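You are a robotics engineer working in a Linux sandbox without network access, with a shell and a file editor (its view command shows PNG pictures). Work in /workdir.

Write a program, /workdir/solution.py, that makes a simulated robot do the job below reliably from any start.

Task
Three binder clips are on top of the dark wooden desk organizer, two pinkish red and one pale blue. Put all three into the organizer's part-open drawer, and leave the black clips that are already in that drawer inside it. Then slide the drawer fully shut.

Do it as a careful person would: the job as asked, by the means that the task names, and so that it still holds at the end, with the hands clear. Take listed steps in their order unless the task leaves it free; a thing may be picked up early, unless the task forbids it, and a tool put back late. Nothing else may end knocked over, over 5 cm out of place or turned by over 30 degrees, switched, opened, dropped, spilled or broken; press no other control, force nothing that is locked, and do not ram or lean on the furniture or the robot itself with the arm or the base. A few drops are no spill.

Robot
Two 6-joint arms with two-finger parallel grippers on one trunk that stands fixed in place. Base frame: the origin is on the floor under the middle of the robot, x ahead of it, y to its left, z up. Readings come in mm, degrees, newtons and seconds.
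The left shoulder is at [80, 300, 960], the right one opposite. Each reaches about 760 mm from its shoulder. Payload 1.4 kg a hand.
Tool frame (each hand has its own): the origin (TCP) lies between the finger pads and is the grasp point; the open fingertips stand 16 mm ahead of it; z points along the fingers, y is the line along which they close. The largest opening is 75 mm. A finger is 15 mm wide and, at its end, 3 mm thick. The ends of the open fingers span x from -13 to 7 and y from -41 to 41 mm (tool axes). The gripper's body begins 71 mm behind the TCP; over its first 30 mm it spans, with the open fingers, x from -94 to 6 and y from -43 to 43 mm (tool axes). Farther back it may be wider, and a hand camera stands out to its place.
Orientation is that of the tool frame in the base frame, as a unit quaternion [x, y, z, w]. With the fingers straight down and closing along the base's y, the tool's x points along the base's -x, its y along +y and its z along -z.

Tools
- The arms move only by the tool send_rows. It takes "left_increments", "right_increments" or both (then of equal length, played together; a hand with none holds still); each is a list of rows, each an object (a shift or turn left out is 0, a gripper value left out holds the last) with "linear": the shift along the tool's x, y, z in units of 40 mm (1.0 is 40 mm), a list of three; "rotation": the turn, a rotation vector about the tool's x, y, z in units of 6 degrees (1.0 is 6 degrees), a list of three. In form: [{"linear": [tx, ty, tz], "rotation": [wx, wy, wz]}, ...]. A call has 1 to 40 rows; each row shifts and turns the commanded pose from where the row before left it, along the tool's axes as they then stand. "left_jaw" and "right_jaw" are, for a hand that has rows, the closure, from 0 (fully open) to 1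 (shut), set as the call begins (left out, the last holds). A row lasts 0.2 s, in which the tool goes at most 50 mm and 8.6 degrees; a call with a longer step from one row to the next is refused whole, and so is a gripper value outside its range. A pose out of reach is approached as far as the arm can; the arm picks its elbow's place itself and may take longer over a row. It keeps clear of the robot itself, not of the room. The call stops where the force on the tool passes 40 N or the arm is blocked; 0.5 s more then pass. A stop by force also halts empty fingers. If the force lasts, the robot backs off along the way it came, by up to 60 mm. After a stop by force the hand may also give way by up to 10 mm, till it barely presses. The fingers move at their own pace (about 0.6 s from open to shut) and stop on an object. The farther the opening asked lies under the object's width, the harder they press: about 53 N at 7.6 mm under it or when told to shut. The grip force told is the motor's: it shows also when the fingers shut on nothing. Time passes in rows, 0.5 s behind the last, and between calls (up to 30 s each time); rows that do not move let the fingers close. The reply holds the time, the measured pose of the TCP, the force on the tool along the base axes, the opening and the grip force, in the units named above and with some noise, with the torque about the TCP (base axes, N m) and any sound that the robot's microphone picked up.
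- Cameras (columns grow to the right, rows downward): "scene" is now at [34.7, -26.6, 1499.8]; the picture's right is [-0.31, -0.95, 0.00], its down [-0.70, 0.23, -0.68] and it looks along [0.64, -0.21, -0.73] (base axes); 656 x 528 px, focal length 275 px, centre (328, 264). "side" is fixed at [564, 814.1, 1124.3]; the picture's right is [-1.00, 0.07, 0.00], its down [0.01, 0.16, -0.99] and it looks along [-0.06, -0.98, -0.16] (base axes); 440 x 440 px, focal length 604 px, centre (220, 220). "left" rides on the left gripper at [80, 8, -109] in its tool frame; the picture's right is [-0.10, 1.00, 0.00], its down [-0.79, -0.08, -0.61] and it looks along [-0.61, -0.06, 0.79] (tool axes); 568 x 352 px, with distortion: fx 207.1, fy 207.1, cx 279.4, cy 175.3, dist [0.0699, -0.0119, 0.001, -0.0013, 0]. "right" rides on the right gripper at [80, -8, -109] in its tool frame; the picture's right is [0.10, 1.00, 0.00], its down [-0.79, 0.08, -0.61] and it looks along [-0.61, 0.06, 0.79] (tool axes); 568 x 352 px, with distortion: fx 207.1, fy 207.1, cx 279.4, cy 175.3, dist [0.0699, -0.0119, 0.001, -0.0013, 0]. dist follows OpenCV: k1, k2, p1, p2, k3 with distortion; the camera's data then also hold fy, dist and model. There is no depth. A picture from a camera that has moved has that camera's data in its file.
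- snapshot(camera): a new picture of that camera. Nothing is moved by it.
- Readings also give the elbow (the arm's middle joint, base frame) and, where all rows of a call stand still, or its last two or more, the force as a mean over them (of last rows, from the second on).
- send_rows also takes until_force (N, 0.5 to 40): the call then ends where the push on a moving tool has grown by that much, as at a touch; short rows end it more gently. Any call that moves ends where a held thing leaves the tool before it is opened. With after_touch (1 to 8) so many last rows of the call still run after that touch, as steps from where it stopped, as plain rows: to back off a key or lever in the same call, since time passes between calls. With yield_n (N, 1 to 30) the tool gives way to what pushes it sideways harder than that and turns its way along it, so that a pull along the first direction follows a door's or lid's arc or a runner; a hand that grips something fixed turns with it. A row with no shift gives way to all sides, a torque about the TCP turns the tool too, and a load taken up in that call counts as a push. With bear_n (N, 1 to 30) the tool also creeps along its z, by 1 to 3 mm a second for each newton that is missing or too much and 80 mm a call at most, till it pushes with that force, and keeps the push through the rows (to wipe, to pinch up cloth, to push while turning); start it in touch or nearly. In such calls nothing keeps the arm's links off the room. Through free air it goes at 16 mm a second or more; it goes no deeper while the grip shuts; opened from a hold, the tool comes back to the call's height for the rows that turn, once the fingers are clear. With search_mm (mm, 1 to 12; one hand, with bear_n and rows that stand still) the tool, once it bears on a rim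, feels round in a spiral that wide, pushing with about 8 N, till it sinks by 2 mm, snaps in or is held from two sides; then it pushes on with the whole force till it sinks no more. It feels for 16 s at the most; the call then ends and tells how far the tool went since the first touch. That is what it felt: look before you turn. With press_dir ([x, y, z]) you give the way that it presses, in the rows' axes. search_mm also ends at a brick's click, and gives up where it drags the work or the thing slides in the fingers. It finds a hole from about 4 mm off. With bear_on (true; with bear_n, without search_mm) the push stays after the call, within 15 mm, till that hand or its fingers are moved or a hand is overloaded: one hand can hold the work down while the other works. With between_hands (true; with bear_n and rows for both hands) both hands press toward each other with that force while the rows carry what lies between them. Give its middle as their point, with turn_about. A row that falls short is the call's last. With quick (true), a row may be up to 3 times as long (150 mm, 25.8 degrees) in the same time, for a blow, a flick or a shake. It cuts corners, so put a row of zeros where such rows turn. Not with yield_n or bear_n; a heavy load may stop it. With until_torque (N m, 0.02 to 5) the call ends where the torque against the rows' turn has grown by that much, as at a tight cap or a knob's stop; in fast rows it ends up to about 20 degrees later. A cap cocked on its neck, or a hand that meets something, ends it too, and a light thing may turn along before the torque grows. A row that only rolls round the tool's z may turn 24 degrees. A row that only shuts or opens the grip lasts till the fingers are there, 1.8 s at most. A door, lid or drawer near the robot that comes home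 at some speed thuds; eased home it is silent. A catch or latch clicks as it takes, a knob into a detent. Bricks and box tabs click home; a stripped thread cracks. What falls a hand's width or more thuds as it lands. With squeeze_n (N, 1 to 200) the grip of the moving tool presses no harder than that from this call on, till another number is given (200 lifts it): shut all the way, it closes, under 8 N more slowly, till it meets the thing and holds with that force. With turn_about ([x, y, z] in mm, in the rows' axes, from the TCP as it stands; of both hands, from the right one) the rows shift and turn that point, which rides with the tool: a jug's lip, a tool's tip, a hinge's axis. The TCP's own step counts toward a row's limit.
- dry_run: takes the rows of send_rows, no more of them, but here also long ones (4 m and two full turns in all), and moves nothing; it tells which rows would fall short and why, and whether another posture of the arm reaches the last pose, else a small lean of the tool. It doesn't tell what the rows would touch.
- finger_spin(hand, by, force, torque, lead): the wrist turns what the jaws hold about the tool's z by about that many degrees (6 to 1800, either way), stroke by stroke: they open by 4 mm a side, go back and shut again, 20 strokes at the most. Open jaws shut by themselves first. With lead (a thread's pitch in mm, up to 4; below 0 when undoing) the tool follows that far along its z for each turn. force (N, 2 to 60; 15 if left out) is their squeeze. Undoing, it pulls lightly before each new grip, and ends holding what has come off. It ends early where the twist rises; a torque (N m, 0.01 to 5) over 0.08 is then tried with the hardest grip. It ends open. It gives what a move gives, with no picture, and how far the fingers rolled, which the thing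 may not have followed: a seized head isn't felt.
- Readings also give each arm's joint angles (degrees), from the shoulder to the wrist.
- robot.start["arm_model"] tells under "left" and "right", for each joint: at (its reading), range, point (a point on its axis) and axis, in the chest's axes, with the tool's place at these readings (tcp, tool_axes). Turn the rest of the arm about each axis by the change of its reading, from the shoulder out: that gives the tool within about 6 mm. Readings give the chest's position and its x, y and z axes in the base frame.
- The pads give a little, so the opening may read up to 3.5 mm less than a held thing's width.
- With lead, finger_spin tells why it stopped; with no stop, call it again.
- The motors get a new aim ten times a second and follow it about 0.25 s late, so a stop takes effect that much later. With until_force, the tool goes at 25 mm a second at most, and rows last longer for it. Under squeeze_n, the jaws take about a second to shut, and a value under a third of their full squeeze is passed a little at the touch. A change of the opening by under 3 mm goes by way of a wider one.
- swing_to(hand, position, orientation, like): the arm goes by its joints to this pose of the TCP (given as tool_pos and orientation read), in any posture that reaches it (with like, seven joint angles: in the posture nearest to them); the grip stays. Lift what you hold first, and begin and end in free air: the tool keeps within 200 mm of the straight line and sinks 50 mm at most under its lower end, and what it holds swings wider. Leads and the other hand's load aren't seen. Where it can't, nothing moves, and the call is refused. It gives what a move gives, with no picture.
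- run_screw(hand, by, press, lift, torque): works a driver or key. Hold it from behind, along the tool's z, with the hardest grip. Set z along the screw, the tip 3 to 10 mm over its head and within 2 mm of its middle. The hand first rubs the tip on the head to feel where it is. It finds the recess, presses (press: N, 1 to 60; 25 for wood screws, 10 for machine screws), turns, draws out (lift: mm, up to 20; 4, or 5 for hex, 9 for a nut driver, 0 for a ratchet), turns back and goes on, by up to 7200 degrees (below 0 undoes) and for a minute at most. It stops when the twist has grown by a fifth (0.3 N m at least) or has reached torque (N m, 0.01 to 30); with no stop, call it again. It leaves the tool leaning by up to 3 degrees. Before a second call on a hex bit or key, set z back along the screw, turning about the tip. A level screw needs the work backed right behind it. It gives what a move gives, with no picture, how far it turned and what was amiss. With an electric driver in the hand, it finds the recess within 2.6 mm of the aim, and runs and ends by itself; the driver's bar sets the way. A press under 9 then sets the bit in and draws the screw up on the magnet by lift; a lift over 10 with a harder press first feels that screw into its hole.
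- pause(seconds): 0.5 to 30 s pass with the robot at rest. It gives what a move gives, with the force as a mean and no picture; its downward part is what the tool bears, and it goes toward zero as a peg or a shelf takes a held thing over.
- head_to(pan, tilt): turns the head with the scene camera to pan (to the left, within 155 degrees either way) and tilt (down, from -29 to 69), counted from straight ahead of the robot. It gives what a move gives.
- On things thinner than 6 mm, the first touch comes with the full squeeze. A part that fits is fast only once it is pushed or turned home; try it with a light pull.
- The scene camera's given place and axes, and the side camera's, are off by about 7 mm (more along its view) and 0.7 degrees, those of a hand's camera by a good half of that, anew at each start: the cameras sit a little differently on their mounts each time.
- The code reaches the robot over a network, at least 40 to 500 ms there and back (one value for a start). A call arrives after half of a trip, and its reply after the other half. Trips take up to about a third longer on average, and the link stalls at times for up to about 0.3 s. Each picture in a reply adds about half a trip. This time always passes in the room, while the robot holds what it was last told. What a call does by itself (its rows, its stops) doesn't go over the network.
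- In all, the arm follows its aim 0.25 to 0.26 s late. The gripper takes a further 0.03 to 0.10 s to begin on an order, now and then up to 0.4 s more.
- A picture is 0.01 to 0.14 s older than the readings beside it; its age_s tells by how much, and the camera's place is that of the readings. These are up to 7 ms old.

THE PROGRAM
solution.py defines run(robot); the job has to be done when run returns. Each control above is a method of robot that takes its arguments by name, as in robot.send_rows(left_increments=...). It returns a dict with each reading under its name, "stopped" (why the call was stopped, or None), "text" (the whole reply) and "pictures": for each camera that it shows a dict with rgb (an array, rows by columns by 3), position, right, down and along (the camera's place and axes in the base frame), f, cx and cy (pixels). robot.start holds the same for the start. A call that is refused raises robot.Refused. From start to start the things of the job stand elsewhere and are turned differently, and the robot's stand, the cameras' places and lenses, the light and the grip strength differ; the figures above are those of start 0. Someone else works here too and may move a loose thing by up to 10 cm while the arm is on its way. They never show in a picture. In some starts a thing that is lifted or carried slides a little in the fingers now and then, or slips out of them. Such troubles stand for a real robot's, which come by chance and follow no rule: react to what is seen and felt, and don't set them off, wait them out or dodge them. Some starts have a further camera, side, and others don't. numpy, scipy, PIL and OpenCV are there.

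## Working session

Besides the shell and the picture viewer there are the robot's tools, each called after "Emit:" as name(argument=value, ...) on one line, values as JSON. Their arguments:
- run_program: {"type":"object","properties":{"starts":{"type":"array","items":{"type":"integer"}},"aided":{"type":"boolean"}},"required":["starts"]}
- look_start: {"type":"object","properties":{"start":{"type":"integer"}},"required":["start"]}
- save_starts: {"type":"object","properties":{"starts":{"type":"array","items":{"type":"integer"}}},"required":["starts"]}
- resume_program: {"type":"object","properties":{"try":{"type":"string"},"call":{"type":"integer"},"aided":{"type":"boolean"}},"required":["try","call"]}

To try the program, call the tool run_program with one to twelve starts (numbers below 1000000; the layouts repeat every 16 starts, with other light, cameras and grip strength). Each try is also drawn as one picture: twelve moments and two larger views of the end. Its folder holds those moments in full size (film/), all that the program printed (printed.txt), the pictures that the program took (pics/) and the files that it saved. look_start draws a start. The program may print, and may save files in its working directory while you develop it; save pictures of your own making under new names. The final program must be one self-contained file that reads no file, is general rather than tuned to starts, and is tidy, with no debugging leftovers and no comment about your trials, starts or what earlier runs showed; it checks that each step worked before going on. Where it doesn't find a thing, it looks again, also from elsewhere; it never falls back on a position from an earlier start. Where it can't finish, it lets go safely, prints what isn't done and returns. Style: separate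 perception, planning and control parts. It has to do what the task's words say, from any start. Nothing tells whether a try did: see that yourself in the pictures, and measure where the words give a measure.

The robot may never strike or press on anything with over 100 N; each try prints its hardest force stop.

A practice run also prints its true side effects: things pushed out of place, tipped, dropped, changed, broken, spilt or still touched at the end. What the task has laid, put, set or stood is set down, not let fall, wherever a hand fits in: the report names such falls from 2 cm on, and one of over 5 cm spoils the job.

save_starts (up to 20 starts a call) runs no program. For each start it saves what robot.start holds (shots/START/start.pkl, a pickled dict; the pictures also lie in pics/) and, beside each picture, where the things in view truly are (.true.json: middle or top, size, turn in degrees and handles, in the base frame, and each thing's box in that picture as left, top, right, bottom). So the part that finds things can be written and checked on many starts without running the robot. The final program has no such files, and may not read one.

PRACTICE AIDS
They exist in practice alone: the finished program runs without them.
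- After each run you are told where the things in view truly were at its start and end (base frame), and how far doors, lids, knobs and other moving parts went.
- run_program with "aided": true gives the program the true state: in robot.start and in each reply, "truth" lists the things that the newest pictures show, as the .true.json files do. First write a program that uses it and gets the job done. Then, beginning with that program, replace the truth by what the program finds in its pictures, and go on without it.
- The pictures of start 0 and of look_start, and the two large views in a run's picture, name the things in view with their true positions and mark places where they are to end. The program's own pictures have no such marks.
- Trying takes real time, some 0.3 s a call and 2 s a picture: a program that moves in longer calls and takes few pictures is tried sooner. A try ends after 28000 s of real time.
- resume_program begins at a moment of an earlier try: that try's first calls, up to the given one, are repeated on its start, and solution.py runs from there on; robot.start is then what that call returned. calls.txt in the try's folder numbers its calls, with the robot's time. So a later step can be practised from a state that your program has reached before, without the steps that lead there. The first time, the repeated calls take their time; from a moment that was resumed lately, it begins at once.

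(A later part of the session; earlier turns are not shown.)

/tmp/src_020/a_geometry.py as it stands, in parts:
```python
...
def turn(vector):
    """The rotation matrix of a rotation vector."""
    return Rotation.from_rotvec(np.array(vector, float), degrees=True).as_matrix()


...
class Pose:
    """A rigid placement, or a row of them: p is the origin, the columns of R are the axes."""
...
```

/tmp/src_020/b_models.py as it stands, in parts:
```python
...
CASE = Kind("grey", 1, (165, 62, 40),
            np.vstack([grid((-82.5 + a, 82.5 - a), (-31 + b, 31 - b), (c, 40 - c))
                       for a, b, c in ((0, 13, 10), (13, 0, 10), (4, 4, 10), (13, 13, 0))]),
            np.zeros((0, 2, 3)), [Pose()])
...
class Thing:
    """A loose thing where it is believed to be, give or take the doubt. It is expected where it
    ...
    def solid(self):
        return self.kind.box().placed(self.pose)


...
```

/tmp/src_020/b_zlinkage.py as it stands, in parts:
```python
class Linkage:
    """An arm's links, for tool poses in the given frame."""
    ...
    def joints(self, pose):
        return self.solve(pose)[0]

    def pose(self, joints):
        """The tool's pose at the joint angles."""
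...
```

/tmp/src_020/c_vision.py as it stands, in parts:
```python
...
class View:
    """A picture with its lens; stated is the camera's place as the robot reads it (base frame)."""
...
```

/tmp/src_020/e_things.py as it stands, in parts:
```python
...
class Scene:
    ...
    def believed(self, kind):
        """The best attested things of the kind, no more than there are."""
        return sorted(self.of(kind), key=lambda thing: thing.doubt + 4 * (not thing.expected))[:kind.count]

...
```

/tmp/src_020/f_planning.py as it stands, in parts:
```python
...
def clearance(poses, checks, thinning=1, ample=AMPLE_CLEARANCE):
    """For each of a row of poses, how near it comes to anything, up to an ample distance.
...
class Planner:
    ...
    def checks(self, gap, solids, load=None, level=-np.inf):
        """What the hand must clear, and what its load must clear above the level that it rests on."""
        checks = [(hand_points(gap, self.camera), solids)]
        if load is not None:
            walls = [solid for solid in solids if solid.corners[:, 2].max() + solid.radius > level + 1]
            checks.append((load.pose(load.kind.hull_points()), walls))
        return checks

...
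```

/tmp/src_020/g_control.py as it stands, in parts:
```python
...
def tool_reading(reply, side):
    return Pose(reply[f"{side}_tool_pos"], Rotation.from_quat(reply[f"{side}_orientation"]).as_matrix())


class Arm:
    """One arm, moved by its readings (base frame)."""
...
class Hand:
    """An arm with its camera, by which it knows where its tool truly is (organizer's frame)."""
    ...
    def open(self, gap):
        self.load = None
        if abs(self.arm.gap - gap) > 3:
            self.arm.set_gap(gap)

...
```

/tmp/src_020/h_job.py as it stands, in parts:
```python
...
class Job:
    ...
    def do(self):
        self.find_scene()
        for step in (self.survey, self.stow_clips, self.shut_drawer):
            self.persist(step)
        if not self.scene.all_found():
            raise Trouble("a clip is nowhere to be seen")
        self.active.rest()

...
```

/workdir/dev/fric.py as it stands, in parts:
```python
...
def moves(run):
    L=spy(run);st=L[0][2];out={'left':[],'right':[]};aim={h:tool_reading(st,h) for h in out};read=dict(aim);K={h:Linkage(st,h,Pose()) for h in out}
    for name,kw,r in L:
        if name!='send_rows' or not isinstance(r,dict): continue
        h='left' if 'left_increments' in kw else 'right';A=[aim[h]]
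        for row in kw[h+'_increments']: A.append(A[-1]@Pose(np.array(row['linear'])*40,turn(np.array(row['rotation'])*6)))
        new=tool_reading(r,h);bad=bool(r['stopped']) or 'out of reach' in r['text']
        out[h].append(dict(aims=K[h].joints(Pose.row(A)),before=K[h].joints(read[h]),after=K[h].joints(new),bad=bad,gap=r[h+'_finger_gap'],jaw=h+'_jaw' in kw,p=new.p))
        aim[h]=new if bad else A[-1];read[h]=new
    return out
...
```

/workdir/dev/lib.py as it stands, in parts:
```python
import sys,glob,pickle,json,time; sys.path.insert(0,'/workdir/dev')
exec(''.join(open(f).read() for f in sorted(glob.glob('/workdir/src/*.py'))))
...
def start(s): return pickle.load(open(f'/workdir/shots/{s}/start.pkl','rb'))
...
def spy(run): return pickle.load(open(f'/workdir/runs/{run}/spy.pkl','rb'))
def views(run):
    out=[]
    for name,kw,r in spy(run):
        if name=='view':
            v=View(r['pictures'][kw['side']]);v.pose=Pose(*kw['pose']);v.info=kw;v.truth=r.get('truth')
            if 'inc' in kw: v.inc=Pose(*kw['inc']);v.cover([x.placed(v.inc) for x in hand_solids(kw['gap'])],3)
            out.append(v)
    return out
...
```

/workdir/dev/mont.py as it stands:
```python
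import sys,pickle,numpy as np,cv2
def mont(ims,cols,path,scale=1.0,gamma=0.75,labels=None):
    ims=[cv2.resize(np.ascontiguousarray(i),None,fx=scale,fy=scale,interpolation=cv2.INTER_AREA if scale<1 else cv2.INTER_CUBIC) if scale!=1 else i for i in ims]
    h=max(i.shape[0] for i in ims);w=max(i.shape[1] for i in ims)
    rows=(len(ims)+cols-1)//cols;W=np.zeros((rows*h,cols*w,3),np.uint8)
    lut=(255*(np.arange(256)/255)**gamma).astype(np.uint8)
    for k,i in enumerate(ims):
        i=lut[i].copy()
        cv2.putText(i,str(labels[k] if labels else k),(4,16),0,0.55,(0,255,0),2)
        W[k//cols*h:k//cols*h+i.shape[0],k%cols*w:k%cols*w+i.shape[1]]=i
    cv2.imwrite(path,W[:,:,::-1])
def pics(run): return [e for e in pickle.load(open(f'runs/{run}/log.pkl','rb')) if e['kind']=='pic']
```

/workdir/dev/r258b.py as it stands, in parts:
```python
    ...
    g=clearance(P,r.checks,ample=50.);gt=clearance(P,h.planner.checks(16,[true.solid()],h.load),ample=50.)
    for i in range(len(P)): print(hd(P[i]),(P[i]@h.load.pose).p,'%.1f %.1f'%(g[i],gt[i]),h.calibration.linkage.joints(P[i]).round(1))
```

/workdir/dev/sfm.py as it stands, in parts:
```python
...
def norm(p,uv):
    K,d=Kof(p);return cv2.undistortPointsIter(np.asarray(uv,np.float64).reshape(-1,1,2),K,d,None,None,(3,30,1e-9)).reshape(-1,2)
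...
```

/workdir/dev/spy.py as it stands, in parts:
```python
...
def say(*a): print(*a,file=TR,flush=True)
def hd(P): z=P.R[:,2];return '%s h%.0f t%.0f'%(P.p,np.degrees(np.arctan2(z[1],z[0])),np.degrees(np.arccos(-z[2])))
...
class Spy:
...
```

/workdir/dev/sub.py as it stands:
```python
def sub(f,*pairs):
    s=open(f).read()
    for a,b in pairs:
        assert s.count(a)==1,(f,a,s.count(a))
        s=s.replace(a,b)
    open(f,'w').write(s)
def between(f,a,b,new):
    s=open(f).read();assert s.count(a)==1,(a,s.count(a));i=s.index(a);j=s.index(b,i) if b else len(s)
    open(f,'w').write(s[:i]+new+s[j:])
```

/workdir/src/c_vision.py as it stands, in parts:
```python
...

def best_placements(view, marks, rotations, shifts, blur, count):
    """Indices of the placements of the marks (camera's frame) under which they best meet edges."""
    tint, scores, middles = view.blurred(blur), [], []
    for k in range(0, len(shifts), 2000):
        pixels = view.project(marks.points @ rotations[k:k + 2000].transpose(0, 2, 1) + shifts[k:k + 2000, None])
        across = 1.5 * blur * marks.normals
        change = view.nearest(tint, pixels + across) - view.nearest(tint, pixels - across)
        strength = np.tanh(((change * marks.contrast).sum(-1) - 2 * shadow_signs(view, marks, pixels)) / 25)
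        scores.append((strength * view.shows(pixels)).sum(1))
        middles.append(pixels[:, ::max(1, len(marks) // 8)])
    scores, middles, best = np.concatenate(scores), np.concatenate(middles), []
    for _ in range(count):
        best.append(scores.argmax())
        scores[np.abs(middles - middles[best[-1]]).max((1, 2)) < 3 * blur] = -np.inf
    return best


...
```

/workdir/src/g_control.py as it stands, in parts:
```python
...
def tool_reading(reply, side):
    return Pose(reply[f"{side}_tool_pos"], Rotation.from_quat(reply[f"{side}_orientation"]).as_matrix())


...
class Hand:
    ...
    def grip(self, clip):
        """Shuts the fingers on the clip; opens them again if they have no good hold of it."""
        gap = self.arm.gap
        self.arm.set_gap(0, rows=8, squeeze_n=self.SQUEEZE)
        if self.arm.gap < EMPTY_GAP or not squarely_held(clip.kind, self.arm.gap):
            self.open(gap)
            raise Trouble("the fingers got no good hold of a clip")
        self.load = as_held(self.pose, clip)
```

```bash
cd /workdir; cat > dev/rerun.py <<'E'
"""python3 dev/rerun.py RUN STARTRUN : runs the job on the pictures that RUN took (ideal arm in between)."""
import sys,os; sys.path.insert(0,'/workdir/dev')
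from lib import *
from PIL import Image
run_name=sys.argv[1];st=spy(sys.argv[2])[0][2] if 'start' in sys.argv[2] else start(sys.argv[2])
os.chdir('/tmp');_l=spy
exec(open('/workdir/dev/spy.py').read())
def pic(f):
    j=json.load(open(f[:-4]+'.json'));j['rgb']=np.array(Image.open(f).convert('RGB'));return j
class End(BaseException): pass
class Robot:
    Refused=KeyError
    def __init__(s):
        s.start=st;s.r=dict(st);s.r['pictures']={};s.pics=[f for f in sorted(glob.glob(f'/workdir/runs/{run_name}/pics/*.png')) if '/000_' not in f]
        s.aim={k:tool_reading(st,k) for k in ('left','right')}
    def put(s,side,P): s.aim[side]=P;s.r[f'{side}_tool_pos']=P.p;s.r[f'{side}_orientation']=Rotation.from_matrix(P.R).as_quat()
    def head_to(s,**k): return s.r
    def snapshot(s,camera):
        if not s.pics or camera not in s.pics[0].split('/')[-1]: raise End
        f=s.pics.pop(0);say('PIC',f[-14:]);return dict(s.r,pictures={camera:pic(f)})
    def send_rows(s,**k):
        side='left' if 'left_increments' in k else 'right';P=s.aim[side]
        for row in k[f'{side}_increments']: P=P@Pose(np.array(row['linear'])*40,turn(np.array(row['rotation'])*6))
        s.put(side,P)
        if f'{side}_jaw' in k: s.r[f'{side}_finger_gap']=16.5 if 'squeeze_n' in k else 75*(1-k[f'{side}_jaw']);s.r[f'{side}_grasp_force']=25
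        return dict(s.r)
R=Robot();_lk=Hand.look
def lk(s,**k):
    if R.pics and s.side in R.pics[0].split('/')[-1]:
        P=View(pic(R.pics[0])).stated@s.stated;say('   off',P.p-s.arm.read.p);R.put(s.side,P);s.arm.read=s.arm.aim=P
    return _lk(s,**k)
Hand.look=lk
PATHS=[];_fo=Hand.follow
def fo(s,path):
    PATHS.append((s.side,path,s.load,s.arm.gap,[t.solid() for t in s.scene.believed(CASE)],len(R.pics)))
    if s.load is not None:
        g=clearance(path,s.planner.checks(s.arm.gap,PATHS[-1][4],s.load),ample=50.)
        tr=Thing(CASE,Pose((-45.1,-105.3,0),turn([0,0,93.6]))).solid();gt=clearance(path,s.planner.checks(s.arm.gap,[tr],s.load),ample=50.)
        if gt.min()<20:
            for i in np.flatnonzero(gt<35): say('        ',i,hd(path[i]),(path[i]@s.load.pose).p,'%.1f %.1f'%(g[i],gt[i]),s.calibration.linkage.joints(path[i]))
    _fo(s,path)
Hand.follow=fo
try: job=Job(Spy(R));job.do()
except End: pass
E
python3 dev/rerun.py 020_start258 022_start258; cut -c1-200 /tmp/trace.txt | grep -v '^  open\|^PIC' | sed -n '/V12/,$p'
```

```text
Trying again: something keeps the clip from coming down.
Trying again: something keeps the clip from coming down.
V12 left [-173.2 -131.4   54.1] h-3 t45 sup 0.87/290 op 81.7 corr [ 1.4  2.1 -0.7] 
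         2 [-132.7 -100.1   72.1] h-4 t44 [-118.9 -101.4   34.9] 24.0 25.3 [-43.2  56.9  45.8  40.5  64.7 -29.7]
         3 [-123.5  -91.4   76.5] h-4 t43 [-109.9  -92.8   39.2] 15.3 16.1 [-41.7  57.5  43.7  41.7  65.8 -28.4]
         4 [-116.6  -84.5   79.9] h-4 t43 [-103.1  -85.8   42.6] 10.2 10.6 [-40.7  58.   42.   42.7  66.6 -27.4]
         5 [-110.5  -78.    83. ] h-4 t43 [-97.2 -79.4  45.6] 8.8 8.8 [-39.7  58.4  40.5  43.6  67.4 -26.6]
         6 [-103.7  -70.3   86.6] h-4 t43 [-90.5 -71.7  49.2] 11.0 10.9 [-38.6  58.9  38.7  44.6  68.2 -25.5]
         7 [-95.5 -60.4  91. ] h-5 t43 [-82.4 -61.9  53.6] 14.1 14.0 [-37.1  59.5  36.5  45.9  69.3 -24.3]
         8 [-88.  -46.4  97.9] h-5 t42 [-75.1 -47.9  60.3] 19.9 19.6 [-35.4  59.4  35.   47.3  70.7 -22.7]
         9 [-80.8 -25.2 108.9] h-5 t41 [-68.4 -26.6  71.2] 30.0 29.7 [-32.9  58.4  34.2  49.2  72.7 -20.6]
         13 [-69.3  21.3  83.8] h-6 t40 [-57.9  19.7  45.8] 29.5 31.1 [-27.7  52.8  50.   39.1  76.9 -16.1]
         14 [-69.3  21.3  70.4] h-6 t40 [-57.9  19.7  32.4] 28.1 29.7 [-27.7  52.9  52.9  36.   76.9 -16.1]
         15 [-69.3  21.3  61.1] h-6 t40 [-57.9  19.7  23.1] 28.1 29.7 [-27.7  53.   54.8  34.1  76.9 -16.1]
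         16 [-69.3  21.3  54.7] h-6 t40 [-57.9  19.7  16.7] 28.1 29.7 [-27.7  53.2  55.9  32.8  76.9 -16.1]
         17 [-69.3  21.3  50.2] h-6 t40 [-57.9  19.7  12.2] 28.1 29.7 [-27.7  53.3  56.7  31.9  76.9 -16.1]
         18 [-69.3  21.3  47.2] h-6 t40 [-57.9  19.7   9.2] 28.1 29.7 [-27.7  53.5  57.1  31.3  76.9 -16.1]
         19 [-69.3  21.3  45.1] h-6 t40 [-57.9  19.7   7.1] 28.1 29.7 [-27.7  53.5  57.5  30.8  76.9 -16.1]
         20 [-69.3  21.3  43.6] h-6 t40 [-57.9  19.7   5.6] 28.1 29.7 [-27.7  53.6  57.7  30.6  76.9 -16.1]
         21 [-69.3  21.3  42.6] h-6 t40 [-57.9  19.7   4.6] 28.1 29.7 [-27.7  53.6  57.9  30.4  76.9 -16.1]
   go 22 [-71.   20.   35.4] h-6 t39 err [-1.8 -1.3 -7.2] gap 16.5
   go 7 [-67.7  22.2  49.8] h-6 t41 err [1.5 0.9 7.2] gap 16.5
   go 7 [-70.9  20.4  35.5] h-6 t39 err [-1.6 -0.9 -7.2] gap 16.5
  NOT ARRIVED
   go 11 [-70.5  22.1  91.2] h-5 t39 err [ 0.3  1.7 -4.3] gap 16.5
  setting [-69.3  40.8  42.6] h-3 t40 clear 14.0 fall 3.0
   go 8 [-68.5  43.1 124.9] h-3 t41 err [0.9 2.3 7.3] gap 16.5
   off [102.7 218.4 -40.6]
V13 left [ 29.7 267.1  82.7] h-35 t58 sup 0.42/45 op 81.7 corr [-0.4  2.1 -0.9] load NOFIT
     | red[ 36 261   0] y45 d1.5
  setting [-69.3  40.8  42.6] h-3 t40 clear 14.0 fall 3.0
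   go 19 [-71.6  40.2  75.7] h-3 t40 err [-2.3 -0.6  3.1] gap 16.5
   off [103.9 222.  -15.7]
V14 left [ 27.8 265.5  57.9] h-40 t60 sup 0.50/50 op 81.7 corr [ 0.1 -1.4 -0.3] 
   go 25 [-70.9  39.9  35.6] h-3 t40 err [-1.6 -0.9 -7.1] gap 16.5
   go 7 [-67.8  41.8  49.7] h-3 t40 err [1.5 0.9 7.1] gap 16.5
   go 7 [-70.9  39.9  35.6] h-3 t40 err [-1.6 -0.9 -7.1] gap 16.5
  NOT ARRIVED
   go 11 [-70.6  41.6  91.4] h-2 t39 err [ 0.4  1.7 -4.2] gap 16.5
  setting [-69.3  60.8  42.6] h-3 t40 clear 14.0 fall 3.0
   go 8 [-70.8  63.1 120.5] h-3 t40 err [-1.5  2.2  2.8] gap 16.5
   off [ -43.  -112.9  -40. ]
V15 left [-110.2  -49.3   82.1] h-3 t41 sup 0.58/123 op 81.7 corr [1.4 2.  2.3] load NOFIT
     | 
  setting [-69.3  60.8  42.6] h-3 t40 clear 14.0 fall 3.0
         0 [-110.2  -49.3   82.6] h-3 t41 [-98.4 -50.9  44.7] 7.7 7.1 [-36.9  54.   47.8  42.2  69.5 -27.6]
         1 [-110.2  -49.3   94.6] h-3 t41 [-98.4 -50.9  56.8] 19.0 18.7 [-36.9  54.3  44.5  45.2  69.5 -27.6]
         2 [-100.4  -39.9   95. ] h-3 t41 [-88.6 -41.4  57.1] 18.0 17.9 [-35.4  55.5  42.3  46.   70.4 -26.2]
         3 [-90.8 -30.2  92.7] h-3 t40 [-79.1 -31.6  54.8] 15.1 15.3 [-34.   56.5  40.9  46.   71.3 -24.9]
         4 [-82.7 -21.5  90.7] h-3 t40 [-71.  -22.9  52.8] 12.6 12.2 [-32.7  57.5  39.6  46.1  72.  -23.7]
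         5 [-75.9 -13.9  89. ] h-3 t40 [-64.3 -15.3  51.1] 10.1 9.8 [-31.7  58.2  38.6  46.1  72.7 -22.7]
         6 [-69.7  -6.6  87.4] h-3 t40 [-58.1  -7.9  49.5] 9.3 11.2 [-30.7  59.   37.6  46.2  73.3 -21.8]
         7 [-61.4   3.7  85.3] h-3 t40 [-49.8   2.4  47.4] 15.3 16.5 [-29.3  60.   36.2  46.3  74.1 -20.6]
         8 [-60.2  21.8  81.9] h-3 t40 [-48.6  20.6  43.9] 30.7 31.8 [-27.6  56.3  43.9  42.   75.2 -18.9]
   go 17 [-68.6  62.1  76.7] h-3 t40 err [0.7 1.3 4. ] gap 16.5
   off [ -25.1 -129.2   -0.2]
V16 left [-89.9 -67.2  80.6] h-7 t48 sup 0.43/94 op 81.7 corr [0.9 0.6 3.6] 
         0 [-90.5 -67.2  84.7] h-7 t48 [-74.2 -71.4  48.8] 7.1 7.1 [-37.4  53.2  52.9  29.9  68.5 -27.5]
         1 [-92.1 -67.1  95. ] h-7 t48 [-75.7 -71.3  59.1] 17.4 17.4 [-37.5  52.6  51.6  31.9  68.5 -27.6]
         2 [-84.4 -55.2  96.6] h-6 t47 [-68.5 -59.1  60.4] 17.3 16.9 [-36.   53.4  49.5  33.7  69.6 -26.3]
         3 [-76.4 -41.9  97.6] h-6 t46 [-61.1 -45.5  61.1] 17.1 17.1 [-34.3  54.2  47.3  35.5  70.7 -24.9]
         4 [-68.4 -27.3  98.6] h-6 t45 [-53.6 -30.5  61.9] 18.6 18.7 [-32.5  55.1  45.   37.5  72.  -23.4]
         5 [-60.4 -10.8  99.9] h-5 t44 [-46.1 -13.7  63. ] 20.7 20.8 [-30.6  56.   42.6  39.6  73.4 -21.7]
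         6 [-59.9   3.3  92. ] h-5 t44 [-46.2   0.9  54.8] 18.2 20.1 [-29.3  54.5  46.6  37.7  74.2 -20.5]
         7 [-61.4  23.2  80.1] h-4 t42 [-48.5  21.3  42.6] 31.2 32.3 [-27.5  52.4  52.7  34.8  75.2 -18.8]
   go 17 [-70.1  62.5  35.4] h-3 t39 err [-0.8  1.7 -7.2] gap 16.5
   go 7 [-68.7  58.9  49.9] h-3 t41 err [ 0.6 -1.9  7.2] gap 16.5
   go 7 [-70.   62.7  35.4] h-3 t39 err [-0.7  1.9 -7.2] gap 16.5
  NOT ARRIVED
   go 11 [-69.3  63.9 100.9] h-3 t40 err [0.7 1.2 5.5] gap 16.5
  TROUBLE in free_hand something keeps the clip from coming down
  setting [-67.8  81.1  42.1] h-6 t35 clear 14.0 fall 3.0
   go 8 [-67.6  82.7 113. ] h-6 t34 err [ 0.2  1.5 -4.1] gap 16.5
   off [ -65.5 -132.7  -53.1]
V17 left [-129.9  -52.3   58.4] h-3 t35 sup 0.78/283 op 81.2 corr [-0.2 -0.3 -2.4] load NOFIT
     | 
  setting [-67.8  81.1  42.1] h-6 t35 clear 14.0 fall 3.0
         0 [-129.9  -52.3   78. ] h-3 t35 [-122.   -53.2   39.1] 26.5 25.3 [-37.5  57.2  40.4  52.3  71.7 -28.6]
         1 [-124.7  -44.2   88.2] h-3 t35 [-116.9  -45.1   49.3] 23.9 22.5 [-36.5  57.5  37.6  54.6  72.4 -27.5]
         2 [-116.8  -31.    88.1] h-4 t35 [-109.1  -31.9   49.1] 16.9 15.8 [-34.8  56.7  39.1  53.5  73.5 -25.7]
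         3 [-110.6  -20.    87.9] h-4 t34 [-102.9  -21.    49. ] 13.0 11.8 [-33.4  56.1  40.3  52.5  74.4 -24.2]
         4 [-105.7  -10.8   87.8] h-4 t34 [-98.  -11.8  48.9] 10.4 10.0 [-32.2  55.6  41.2  51.7  75.1 -23. ]
         5 [-100.2   -0.1   87.7] h-4 t34 [-92.5  -1.1  48.8] 12.9 15.4 [-30.9  55.1  42.4  50.8  75.9 -21.7]
         6 [-92.8  15.5  87.6] h-5 t34 [-85.1  14.4  48.7] 25.6 28.4 [-28.9  54.3  43.9  49.6  77.1 -19.7]
   go 17 [-67.   82.2  76.1] h-6 t35 err [0.7 1.  4. ] gap 16.5
```

```bash
cd /workdir; python3 - <<'E'
exec(open('dev/sub.py').read())
sub('dev/rerun.py',("""        for row in k[f'{side}_increments']: P=P@Pose(np.array(row['linear'])*40,turn(np.array(row['rotation'])*6))
        s.put(side,P)
""","""        L=Linkage(st,side,Pose());q=L.joints(tool_reading(s.r,side))
        for row in k[f'{side}_increments']:
            P=P@Pose(np.array(row['linear'])*40,turn(np.array(row['rotation'])*6));a=L.joints(P);q=np.clip(q,a-Arm.FRICTION,a+Arm.FRICTION)
        s.put(side,L.pose(q));s.aim[side]=P
"""))
E
python3 dev/rerun.py 020_start258 022_start258; cut -c1-200 /tmp/trace.txt | grep -v '^  open\|^PIC' | sed -n '/V12/,/V17/p'
```

```text
V12 left [-173.3 -131.4   54. ] h-3 t45 sup 0.87/297 op 81.8 corr [ 1.4  2.1 -0.7] 
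     | 
   go 28 [ 27.6 265.2  81.8] h-36 t58 err [ 0. -0.  0.] gap 69.0
   off [1.5 1.1 1.5]
V13 left [ 28.2 272.6  82.7] h-35 t58 sup 0.52/44 op 81.8 corr [-0.8  6.3 -0.7] 
     | red[ 35 266   0] y41 d1.5
   go 7 [ 27.4 272.3  59.3] h-39 t57 err [ 0. -0.  0.] gap 69.0
   off [-1.5 -0.2 -1.4]
V14 left [ 26.3 270.3  58. ] h-40 t60 sup 0.49/51 op 81.8 corr [ 0.2 -1.7  0. ] 
  close_in shift [-0.7 -2.5  0.2]
   go 7 [ 26.8 269.8  37. ] h-39 t58 err [ 0. -0.  0.] gap 69.0
  GRIP gap 16.5 [ 26.8 269.8  37. ] h-39 t58
  setting [-128.4  -51.8  -28.9] h-3 t35 clear 6.4 fall 3.0
         20 [-77.7  26.3  57.8] h-16 t39 [-80.7  25.4  19.9] 24.2 27.5 [-25.9  49.9  60.9  30.8  84.3 -10.9]
         21 [-86.5  15.5  58.6] h-14 t39 [-89.5  14.9  20.6] 15.2 18.0 [-27.8  49.3  61.7  31.1  81.9 -13.3]
         22 [-94.8   5.8  59.4] h-12 t39 [-97.7   5.4  21.5] 13.7 13.9 [-29.5  48.7  62.5  31.4  79.5 -15.5]
         23 [-102.5   -5.6   58.5] h-10 t38 [-105.6   -5.8   20.6] 15.3 15.6 [-31.3  49.2  61.5  32.8  77.5 -18. ]
         24 [-108.1  -17.2   55.5] h-8 t37 [-111.8  -17.4   17.6] 14.4 12.8 [-32.8  51.   58.5  35.6  76.  -20.5]
         25 [-114.2  -28.8   52.4] h-7 t36 [-118.5  -28.8   14.6] 17.3 15.5 [-34.3  52.8  55.4  38.4  74.6 -23. ]
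         26 [-118.7  -36.7   50.3] h-5 t36 [-123.3  -36.6   12.5] 21.4 19.6 [-35.3  54.1  53.2  40.3  73.6 -24.8]
         27 [-122.   -42.    48.8] h-5 t36 [-126.8  -41.9   11.1] 24.7 23.1 [-36.1  55.   51.7  41.6  72.9 -26. ]
         28 [-124.3  -45.6   47.8] h-4 t35 [-129.2  -45.5   10.1] 27.0 25.6 [-36.6  55.6  50.7  42.6  72.4 -26.9]
         29 [-125.9  -48.1   47.1] h-4 t35 [-130.9  -47.9    9.4] 28.7 27.4 [-36.9  56.   49.9  43.2  72.1 -27.5]
         30 [-127.   -49.8   46.7] h-3 t35 [-132.1  -49.6    8.9] 29.9 28.7 [-37.2  56.3  49.4  43.7  71.9 -27.9]
         31 [-127.8  -51.    46.3] h-3 t35 [-133.   -50.7    8.6] 30.7 29.6 [-37.3  56.5  49.1  44.   71.7 -28.2]
         32 [-128.4  -51.8   46.1] h-3 t35 [-133.5  -51.5    8.4] 31.3 30.2 [-37.5  56.6  48.8  44.2  71.6 -28.4]
   go 33 [-128.4  -51.8   46.1] h-3 t35 err [ 0. -0.  0.] gap 16.5
   off [16.9  0.7 33.6]
V15 left [-110.3  -49.4   82.1] h-3 t41 sup 0.58/121 op 81.8 corr [1.4 1.6 2.2] load [-0.1  0.1 -0.5]
     | bla[ -72 -242  -74] y33 d2.5, bla[ -73 -120  -74] y130 d2.0, bla[ -94 -180  -74] y174 d2.6
  setting [-128.5  -52.   -29. ] h-3 t35 clear 6.0 fall 3.0
   go 11 [-128.6  -52.1    1. ] h-3 t35 err [-0.  -0.1 -0. ] gap 16.5
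   off [ 37.3 -16.3  74.9]
V16 left [-90.  -67.1  80.7] h-7 t48 sup 0.44/94 op 81.8 corr [0.9 0.4 3.7] 
         0 [-90.  -67.1  82.3] h-7 t48 [-87.5 -70.6  45. ] 0.5 0.5 [-37.3  53.3  53.3  29.5  68.6 -27.5]
         1 [-90.  -67.1  90.8] h-7 t48 [-87.5 -70.6  53.5] 9.0 9.0 [-37.3  53.2  51.5  31.3  68.6 -27.5]
         2 [-92.6 -66.1  91.8] h-7 t47 [-90.7 -69.2  54.4] 10.2 10.0 [-37.3  53.4  50.3  33.4  68.8 -27.6]
         3 [-97.1 -64.3  85.2] h-6 t45 [-96.3 -67.   47.7] 7.8 7.0 [-37.3  53.9  50.   34.9  69.2 -27.7]
         4 [-103.7  -61.9   76. ] h-6 t43 [-104.2  -63.9   38.5] 14.4 13.2 [-37.4  54.5  49.8  36.9  69.7 -27.8]
         5 [-113.3  -58.2   63.4] h-5 t40 [-116.   -59.3   26. ] 22.4 21.9 [-37.4  55.3  49.4  39.8  70.5 -28.1]
         6 [-125.7  -53.2   49. ] h-3 t36 [-130.9  -53.2   11.8] 28.1 27.1 [-37.5  56.4  49.   43.4  71.4 -28.3]
         7 [-128.5  -52.    34.4] h-3 t35 [-134.2  -51.7   -2.7] 31.0 29.9 [-37.5  56.9  51.1  41.7  71.6 -28.4]
         8 [-128.5  -52.    21.9] h-3 t35 [-134.2  -51.7  -15.1] 31.0 29.9 [-37.5  57.3  53.2  39.3  71.6 -28.4]
         9 [-128.5  -52.    12.2] h-3 t35 [-134.2  -51.7  -24.9] 31.0 29.9 [-37.5  57.7  54.6  37.4  71.6 -28.4]
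         10 [-128.5  -52.     4.2] h-3 t35 [-134.2  -51.7  -32.9] 31.8 30.7 [-37.5  58.1  55.6  35.9  71.6 -28.4]
         11 [-128.5  -52.    -3.2] h-3 t35 [-134.2  -51.7  -40.3] 31.9 30.1 [-37.5  58.6  56.5  34.6  71.6 -28.4]
         12 [-128.5  -52.   -10.6] h-3 t35 [-134.2  -51.7  -47.6] 31.3 29.5 [-37.5  59.   57.3  33.4  71.6 -28.4]
         13 [-128.5  -52.   -17. ] h-3 t35 [-134.2  -51.7  -54. ] 28.0 26.5 [-37.5  59.5  57.9  32.3  71.6 -28.4]
         14 [-128.5  -52.   -21.4] h-3 t35 [-134.2  -51.7  -58.5] 25.5 23.8 [-37.5  59.8  58.3  31.6  71.6 -28.4]
         15 [-128.5  -52.   -24.4] h-3 t35 [-134.2  -51.7  -61.5] 24.1 22.2 [-37.5  60.1  58.6  31.1  71.6 -28.4]
         16 [-128.5  -52.   -26.5] h-3 t35 [-134.2  -51.7  -63.6] 22.9 21.3 [-37.5  60.2  58.7  30.7  71.6 -28.4]
         17 [-128.5  -52.   -28. ] h-3 t35 [-134.2  -51.7  -65.1] 21.7 20.5 [-37.5  60.4  58.8  30.5  71.6 -28.4]
         18 [-128.5  -52.   -29. ] h-3 t35 [-134.2  -51.7  -66.1] 21.0 19.7 [-37.5  60.4  58.9  30.3  71.6 -28.4]
   go 19 [-128.6  -52.1  -29. ] h-3 t35 err [-0.  -0.1 -0. ] gap 16.5
   go 12 [-128.6  -52.3   61.7] h-3 t35 err [-0.  -0.2  0.7] gap 28.5
   off [-1.1  0.4 -0.7]
V17 left [-129.9  -52.3   58.4] h-3 t35 sup 0.78/285 op 81.4 corr [-0.2 -0.4 -2.6] 
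```

```bash
cd /workdir; cat > dev/errs.py <<'E'
import re,glob,sys,numpy as np
np.set_printoptions(precision=1,suppress=True,linewidth=180)
E=[];ops=[]
for f in sorted(f for p in sys.argv[1:] for f in glob.glob(f'runs/{p}*/trace.txt')):
    T=open(f).read();a,_,b=T.partition('STOWED')
    for l in a.split('\n'):
        m=re.match(r'   go (\d+) .* err \[(.*)\] gap (.*)',l)
        if m:
            e=np.array(m[2].split(),float);E.append(np.linalg.norm(e))
            if E[-1]>10.5: print(f.split('/')[1],l)
    ops.append([float(x) for x in re.findall(r'right \[-2[23]\d\S* +\S+ +1\d\d.*? op (\S+)',b)])
print(len(E),np.percentile(E,[50,90,99,99.9,100]));print(sorted(ops))
E
python3 dev/errs.py 016 017 018 019 022; python3 dev/rerun.py 020_start258 022_start258; grep '^V' /tmp/trace.txt | tail -12 | cut -c1-100
```

```text
016_start207    go 9 [  3.1 125.2 149.2] h14 t53 err [  1.1   3.6 -12.9] gap 30.1
017_start210    go 8 [-76.   40.4  40.3] h24 t46 err [ -2.6  -0.7 -12.2] gap 50.0
017_start211    go 10 [ 30.2 211.1  80. ] h-38 t54 err [ -1.   -0.7 -15.8] gap 69.0
017_start211    go 8 [ 24.1 207.9  48.9] h-18 t51 err [ -7.7   1.3 -11.3] gap 69.0
017_start211    go 9 [ 31.2 211.2  82.9] h-21 t51 err [ -1.4  -0.1 -11.2] gap 68.9
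017_start214    go 12 [-126.5  -98.    42.2] h-2 t39 err [ -1.5   2.  -14.6] gap 28.8
017_start214    go 17 [-75.4  27.4  87.8] h24 t64 err [ -2.5   0.9 -13.8] gap 17.2
017_start215    go 6 [-90.9 224.6  46.1] h26 t59 err [ -1.8  -2.3 -12.8] gap 59.8
017_start218    go 7 [ 18.4 111.7  41.1] h-27 t52 err [ -2.    0.5 -10.7] gap 49.5
017_start219    go 7 [  4.  109.5  47.2] h-42 t52 err [ -2.4   1.8 -11. ] gap 49.7
018_start230    go 11 [-72.3  26.4 120.9] h25 t54 err [  0.    1.5 -13.3] gap 29.0
018_start234    go 7 [ 25.  110.2  17.6] h-26 t51 err [ -6.1  -0.4 -11.7] gap 49.2
018_start234    go 6 [ 47.3 250.9  19.3] h20 t52 err [ -3.    1.8 -10.4] gap 49.1
018_start235    go 13 [-156.8 -130.7   45.7] h-3 t44 err [ -2.7   2.5 -10.3] gap 24.0
018_start239    go 7 [ 14.4 130.4  48.7] h13 t54 err [ -2.3   0.2 -11.1] gap 69.1
018_start240    go 9 [-14.4  92.6 132. ] h31 t64 err [  0.5  -0.4 -13.4] gap 60.2
018_start240    go 8 [-60.7  62.6 265.6] h12 t67 err [-2.2  0.7 16.5] gap 60.2
018_start240    go 1 [-59.5  61.  253.8] h13 t66 err [  2.3  -1.4 -20.4] gap 60.2
018_start240    go 1 [-57.7  59.8 239.1] h13 t65 err [  1.8  -1.1 -14.6] gap 60.2
018_start243    go 12 [-125.2  -49.7   49.1] h-5 t39 err [ -0.4   2.3 -10.3] gap 27.7
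019_start244    go 7 [ 20.6 239.9  46.2] h15 t57 err [ -2.3   0.5 -11.2] gap 49.9
019_start250    go 7 [25.2 57.8 39.3] h-36 t54 err [ -3.5  -0.5 -12.2] gap 49.3
019_start256    go 8 [ -1.3 101.9  45.8] h-42 t49 err [ -1.3  -0.  -12.9] gap 49.5
1962 [ 2.2  5.4 11.  15.9 20.6]
[[], [], [-1.3], [-1.3], [-1.1], [-1.0], [-1.0], [-0.9], [-0.7], [-0.7], [-0.7], [-0.6], [-0.5], [-0.5], [-0.5], [-0.5], [-0.4], [-0.4], [-0.4], [-0.4], [-0.4], [-0.4], [-0.3], [-0.3], [-0.3], [-0.3], [-0.3], [-0.3], [-0.3], [-0.3], [-0.3], [-0.3], [-0.2], [-0.2], [-0.2], [-0.2], [-0.2], [-0.2], [-0.2], [-0.2], [-0.2], [-0.1], [-0.1], [-0.0], [0.0], [0.1], [0.1], [0.1], [0.2]]
V11 left [-127.4 -135.7   -0. ] h-2 t45 sup 0.65/279 op 81.3 corr [-1.7 -0.3  0.7] 
V12 left [-173.3 -131.4   54. ] h-3 t45 sup 0.87/297 op 81.8 corr [ 1.4  2.1 -0.7] 
V13 left [ 28.2 272.6  82.7] h-35 t58 sup 0.52/44 op 81.8 corr [-0.8  6.3 -0.7] 
V14 left [ 26.3 270.3  58. ] h-40 t60 sup 0.49/51 op 81.8 corr [ 0.2 -1.7  0. ] 
V15 left [-110.3  -49.4   82.1] h-3 t41 sup 0.58/121 op 81.8 corr [1.4 1.6 2.2] load [-0.1  0.1 -0.5
V16 left [-90.  -67.1  80.7] h-7 t48 sup 0.44/94 op 81.8 corr [0.9 0.4 3.7] 
V17 left [-129.9  -52.3   58.4] h-3 t35 sup 0.78/285 op 81.4 corr [-0.2 -0.4 -2.6] 
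V18 right [-149.1 -172.5   72.3] h59 t15 sup 0.52/178 op 81.1 corr [-0.2 -2.   1.5] 
V19 right [-138.  -148.7   62.5] h-50 t15 sup 0.58/184 op 81.0 corr [1.8 4.  1.7] 
V20 right [-203.5 -185.4  -64.2] h1 t60 sup 0.76/190 op 85.0 corr [ 11.    4.1 -11.9] 
V21 right [-119.9 -188.2  -60.2] h1 t58 sup 0.66/256 op 12.6 corr [ 0.7  1.3 -3.3] 
V22 right [-236.  -152.   148.1] h1 t20 sup 0.86/269 op -0.2 corr [ 1.  -1.2 -2.2] 
```

```bash
cd /workdir; python3 - <<'E'
import cv2,glob,numpy as np
ims=[]
for d in sorted(glob.glob('runs/01[6-9]_*')+glob.glob('runs/020_*')):
    f=sorted(glob.glob(d+'/pics/*_right.png'))[-1];i=cv2.imread(f)[90:215,150:410];i=cv2.resize(np.clip(255*(i/255.)**.7,0,255).astype(np.uint8),None,fx=.9,fy=.9,interpolation=cv2.INTER_AREA)
    cv2.putText(i,d[5:8]+' '+d[14:],(2,12),0,.45,(0,255,255),1);ims.append(i)
cv2.imwrite('v/a.png',np.vstack([np.hstack(ims[k:k+6]) for k in range(0,60,6)]))
E
```

```text
(no output)
```

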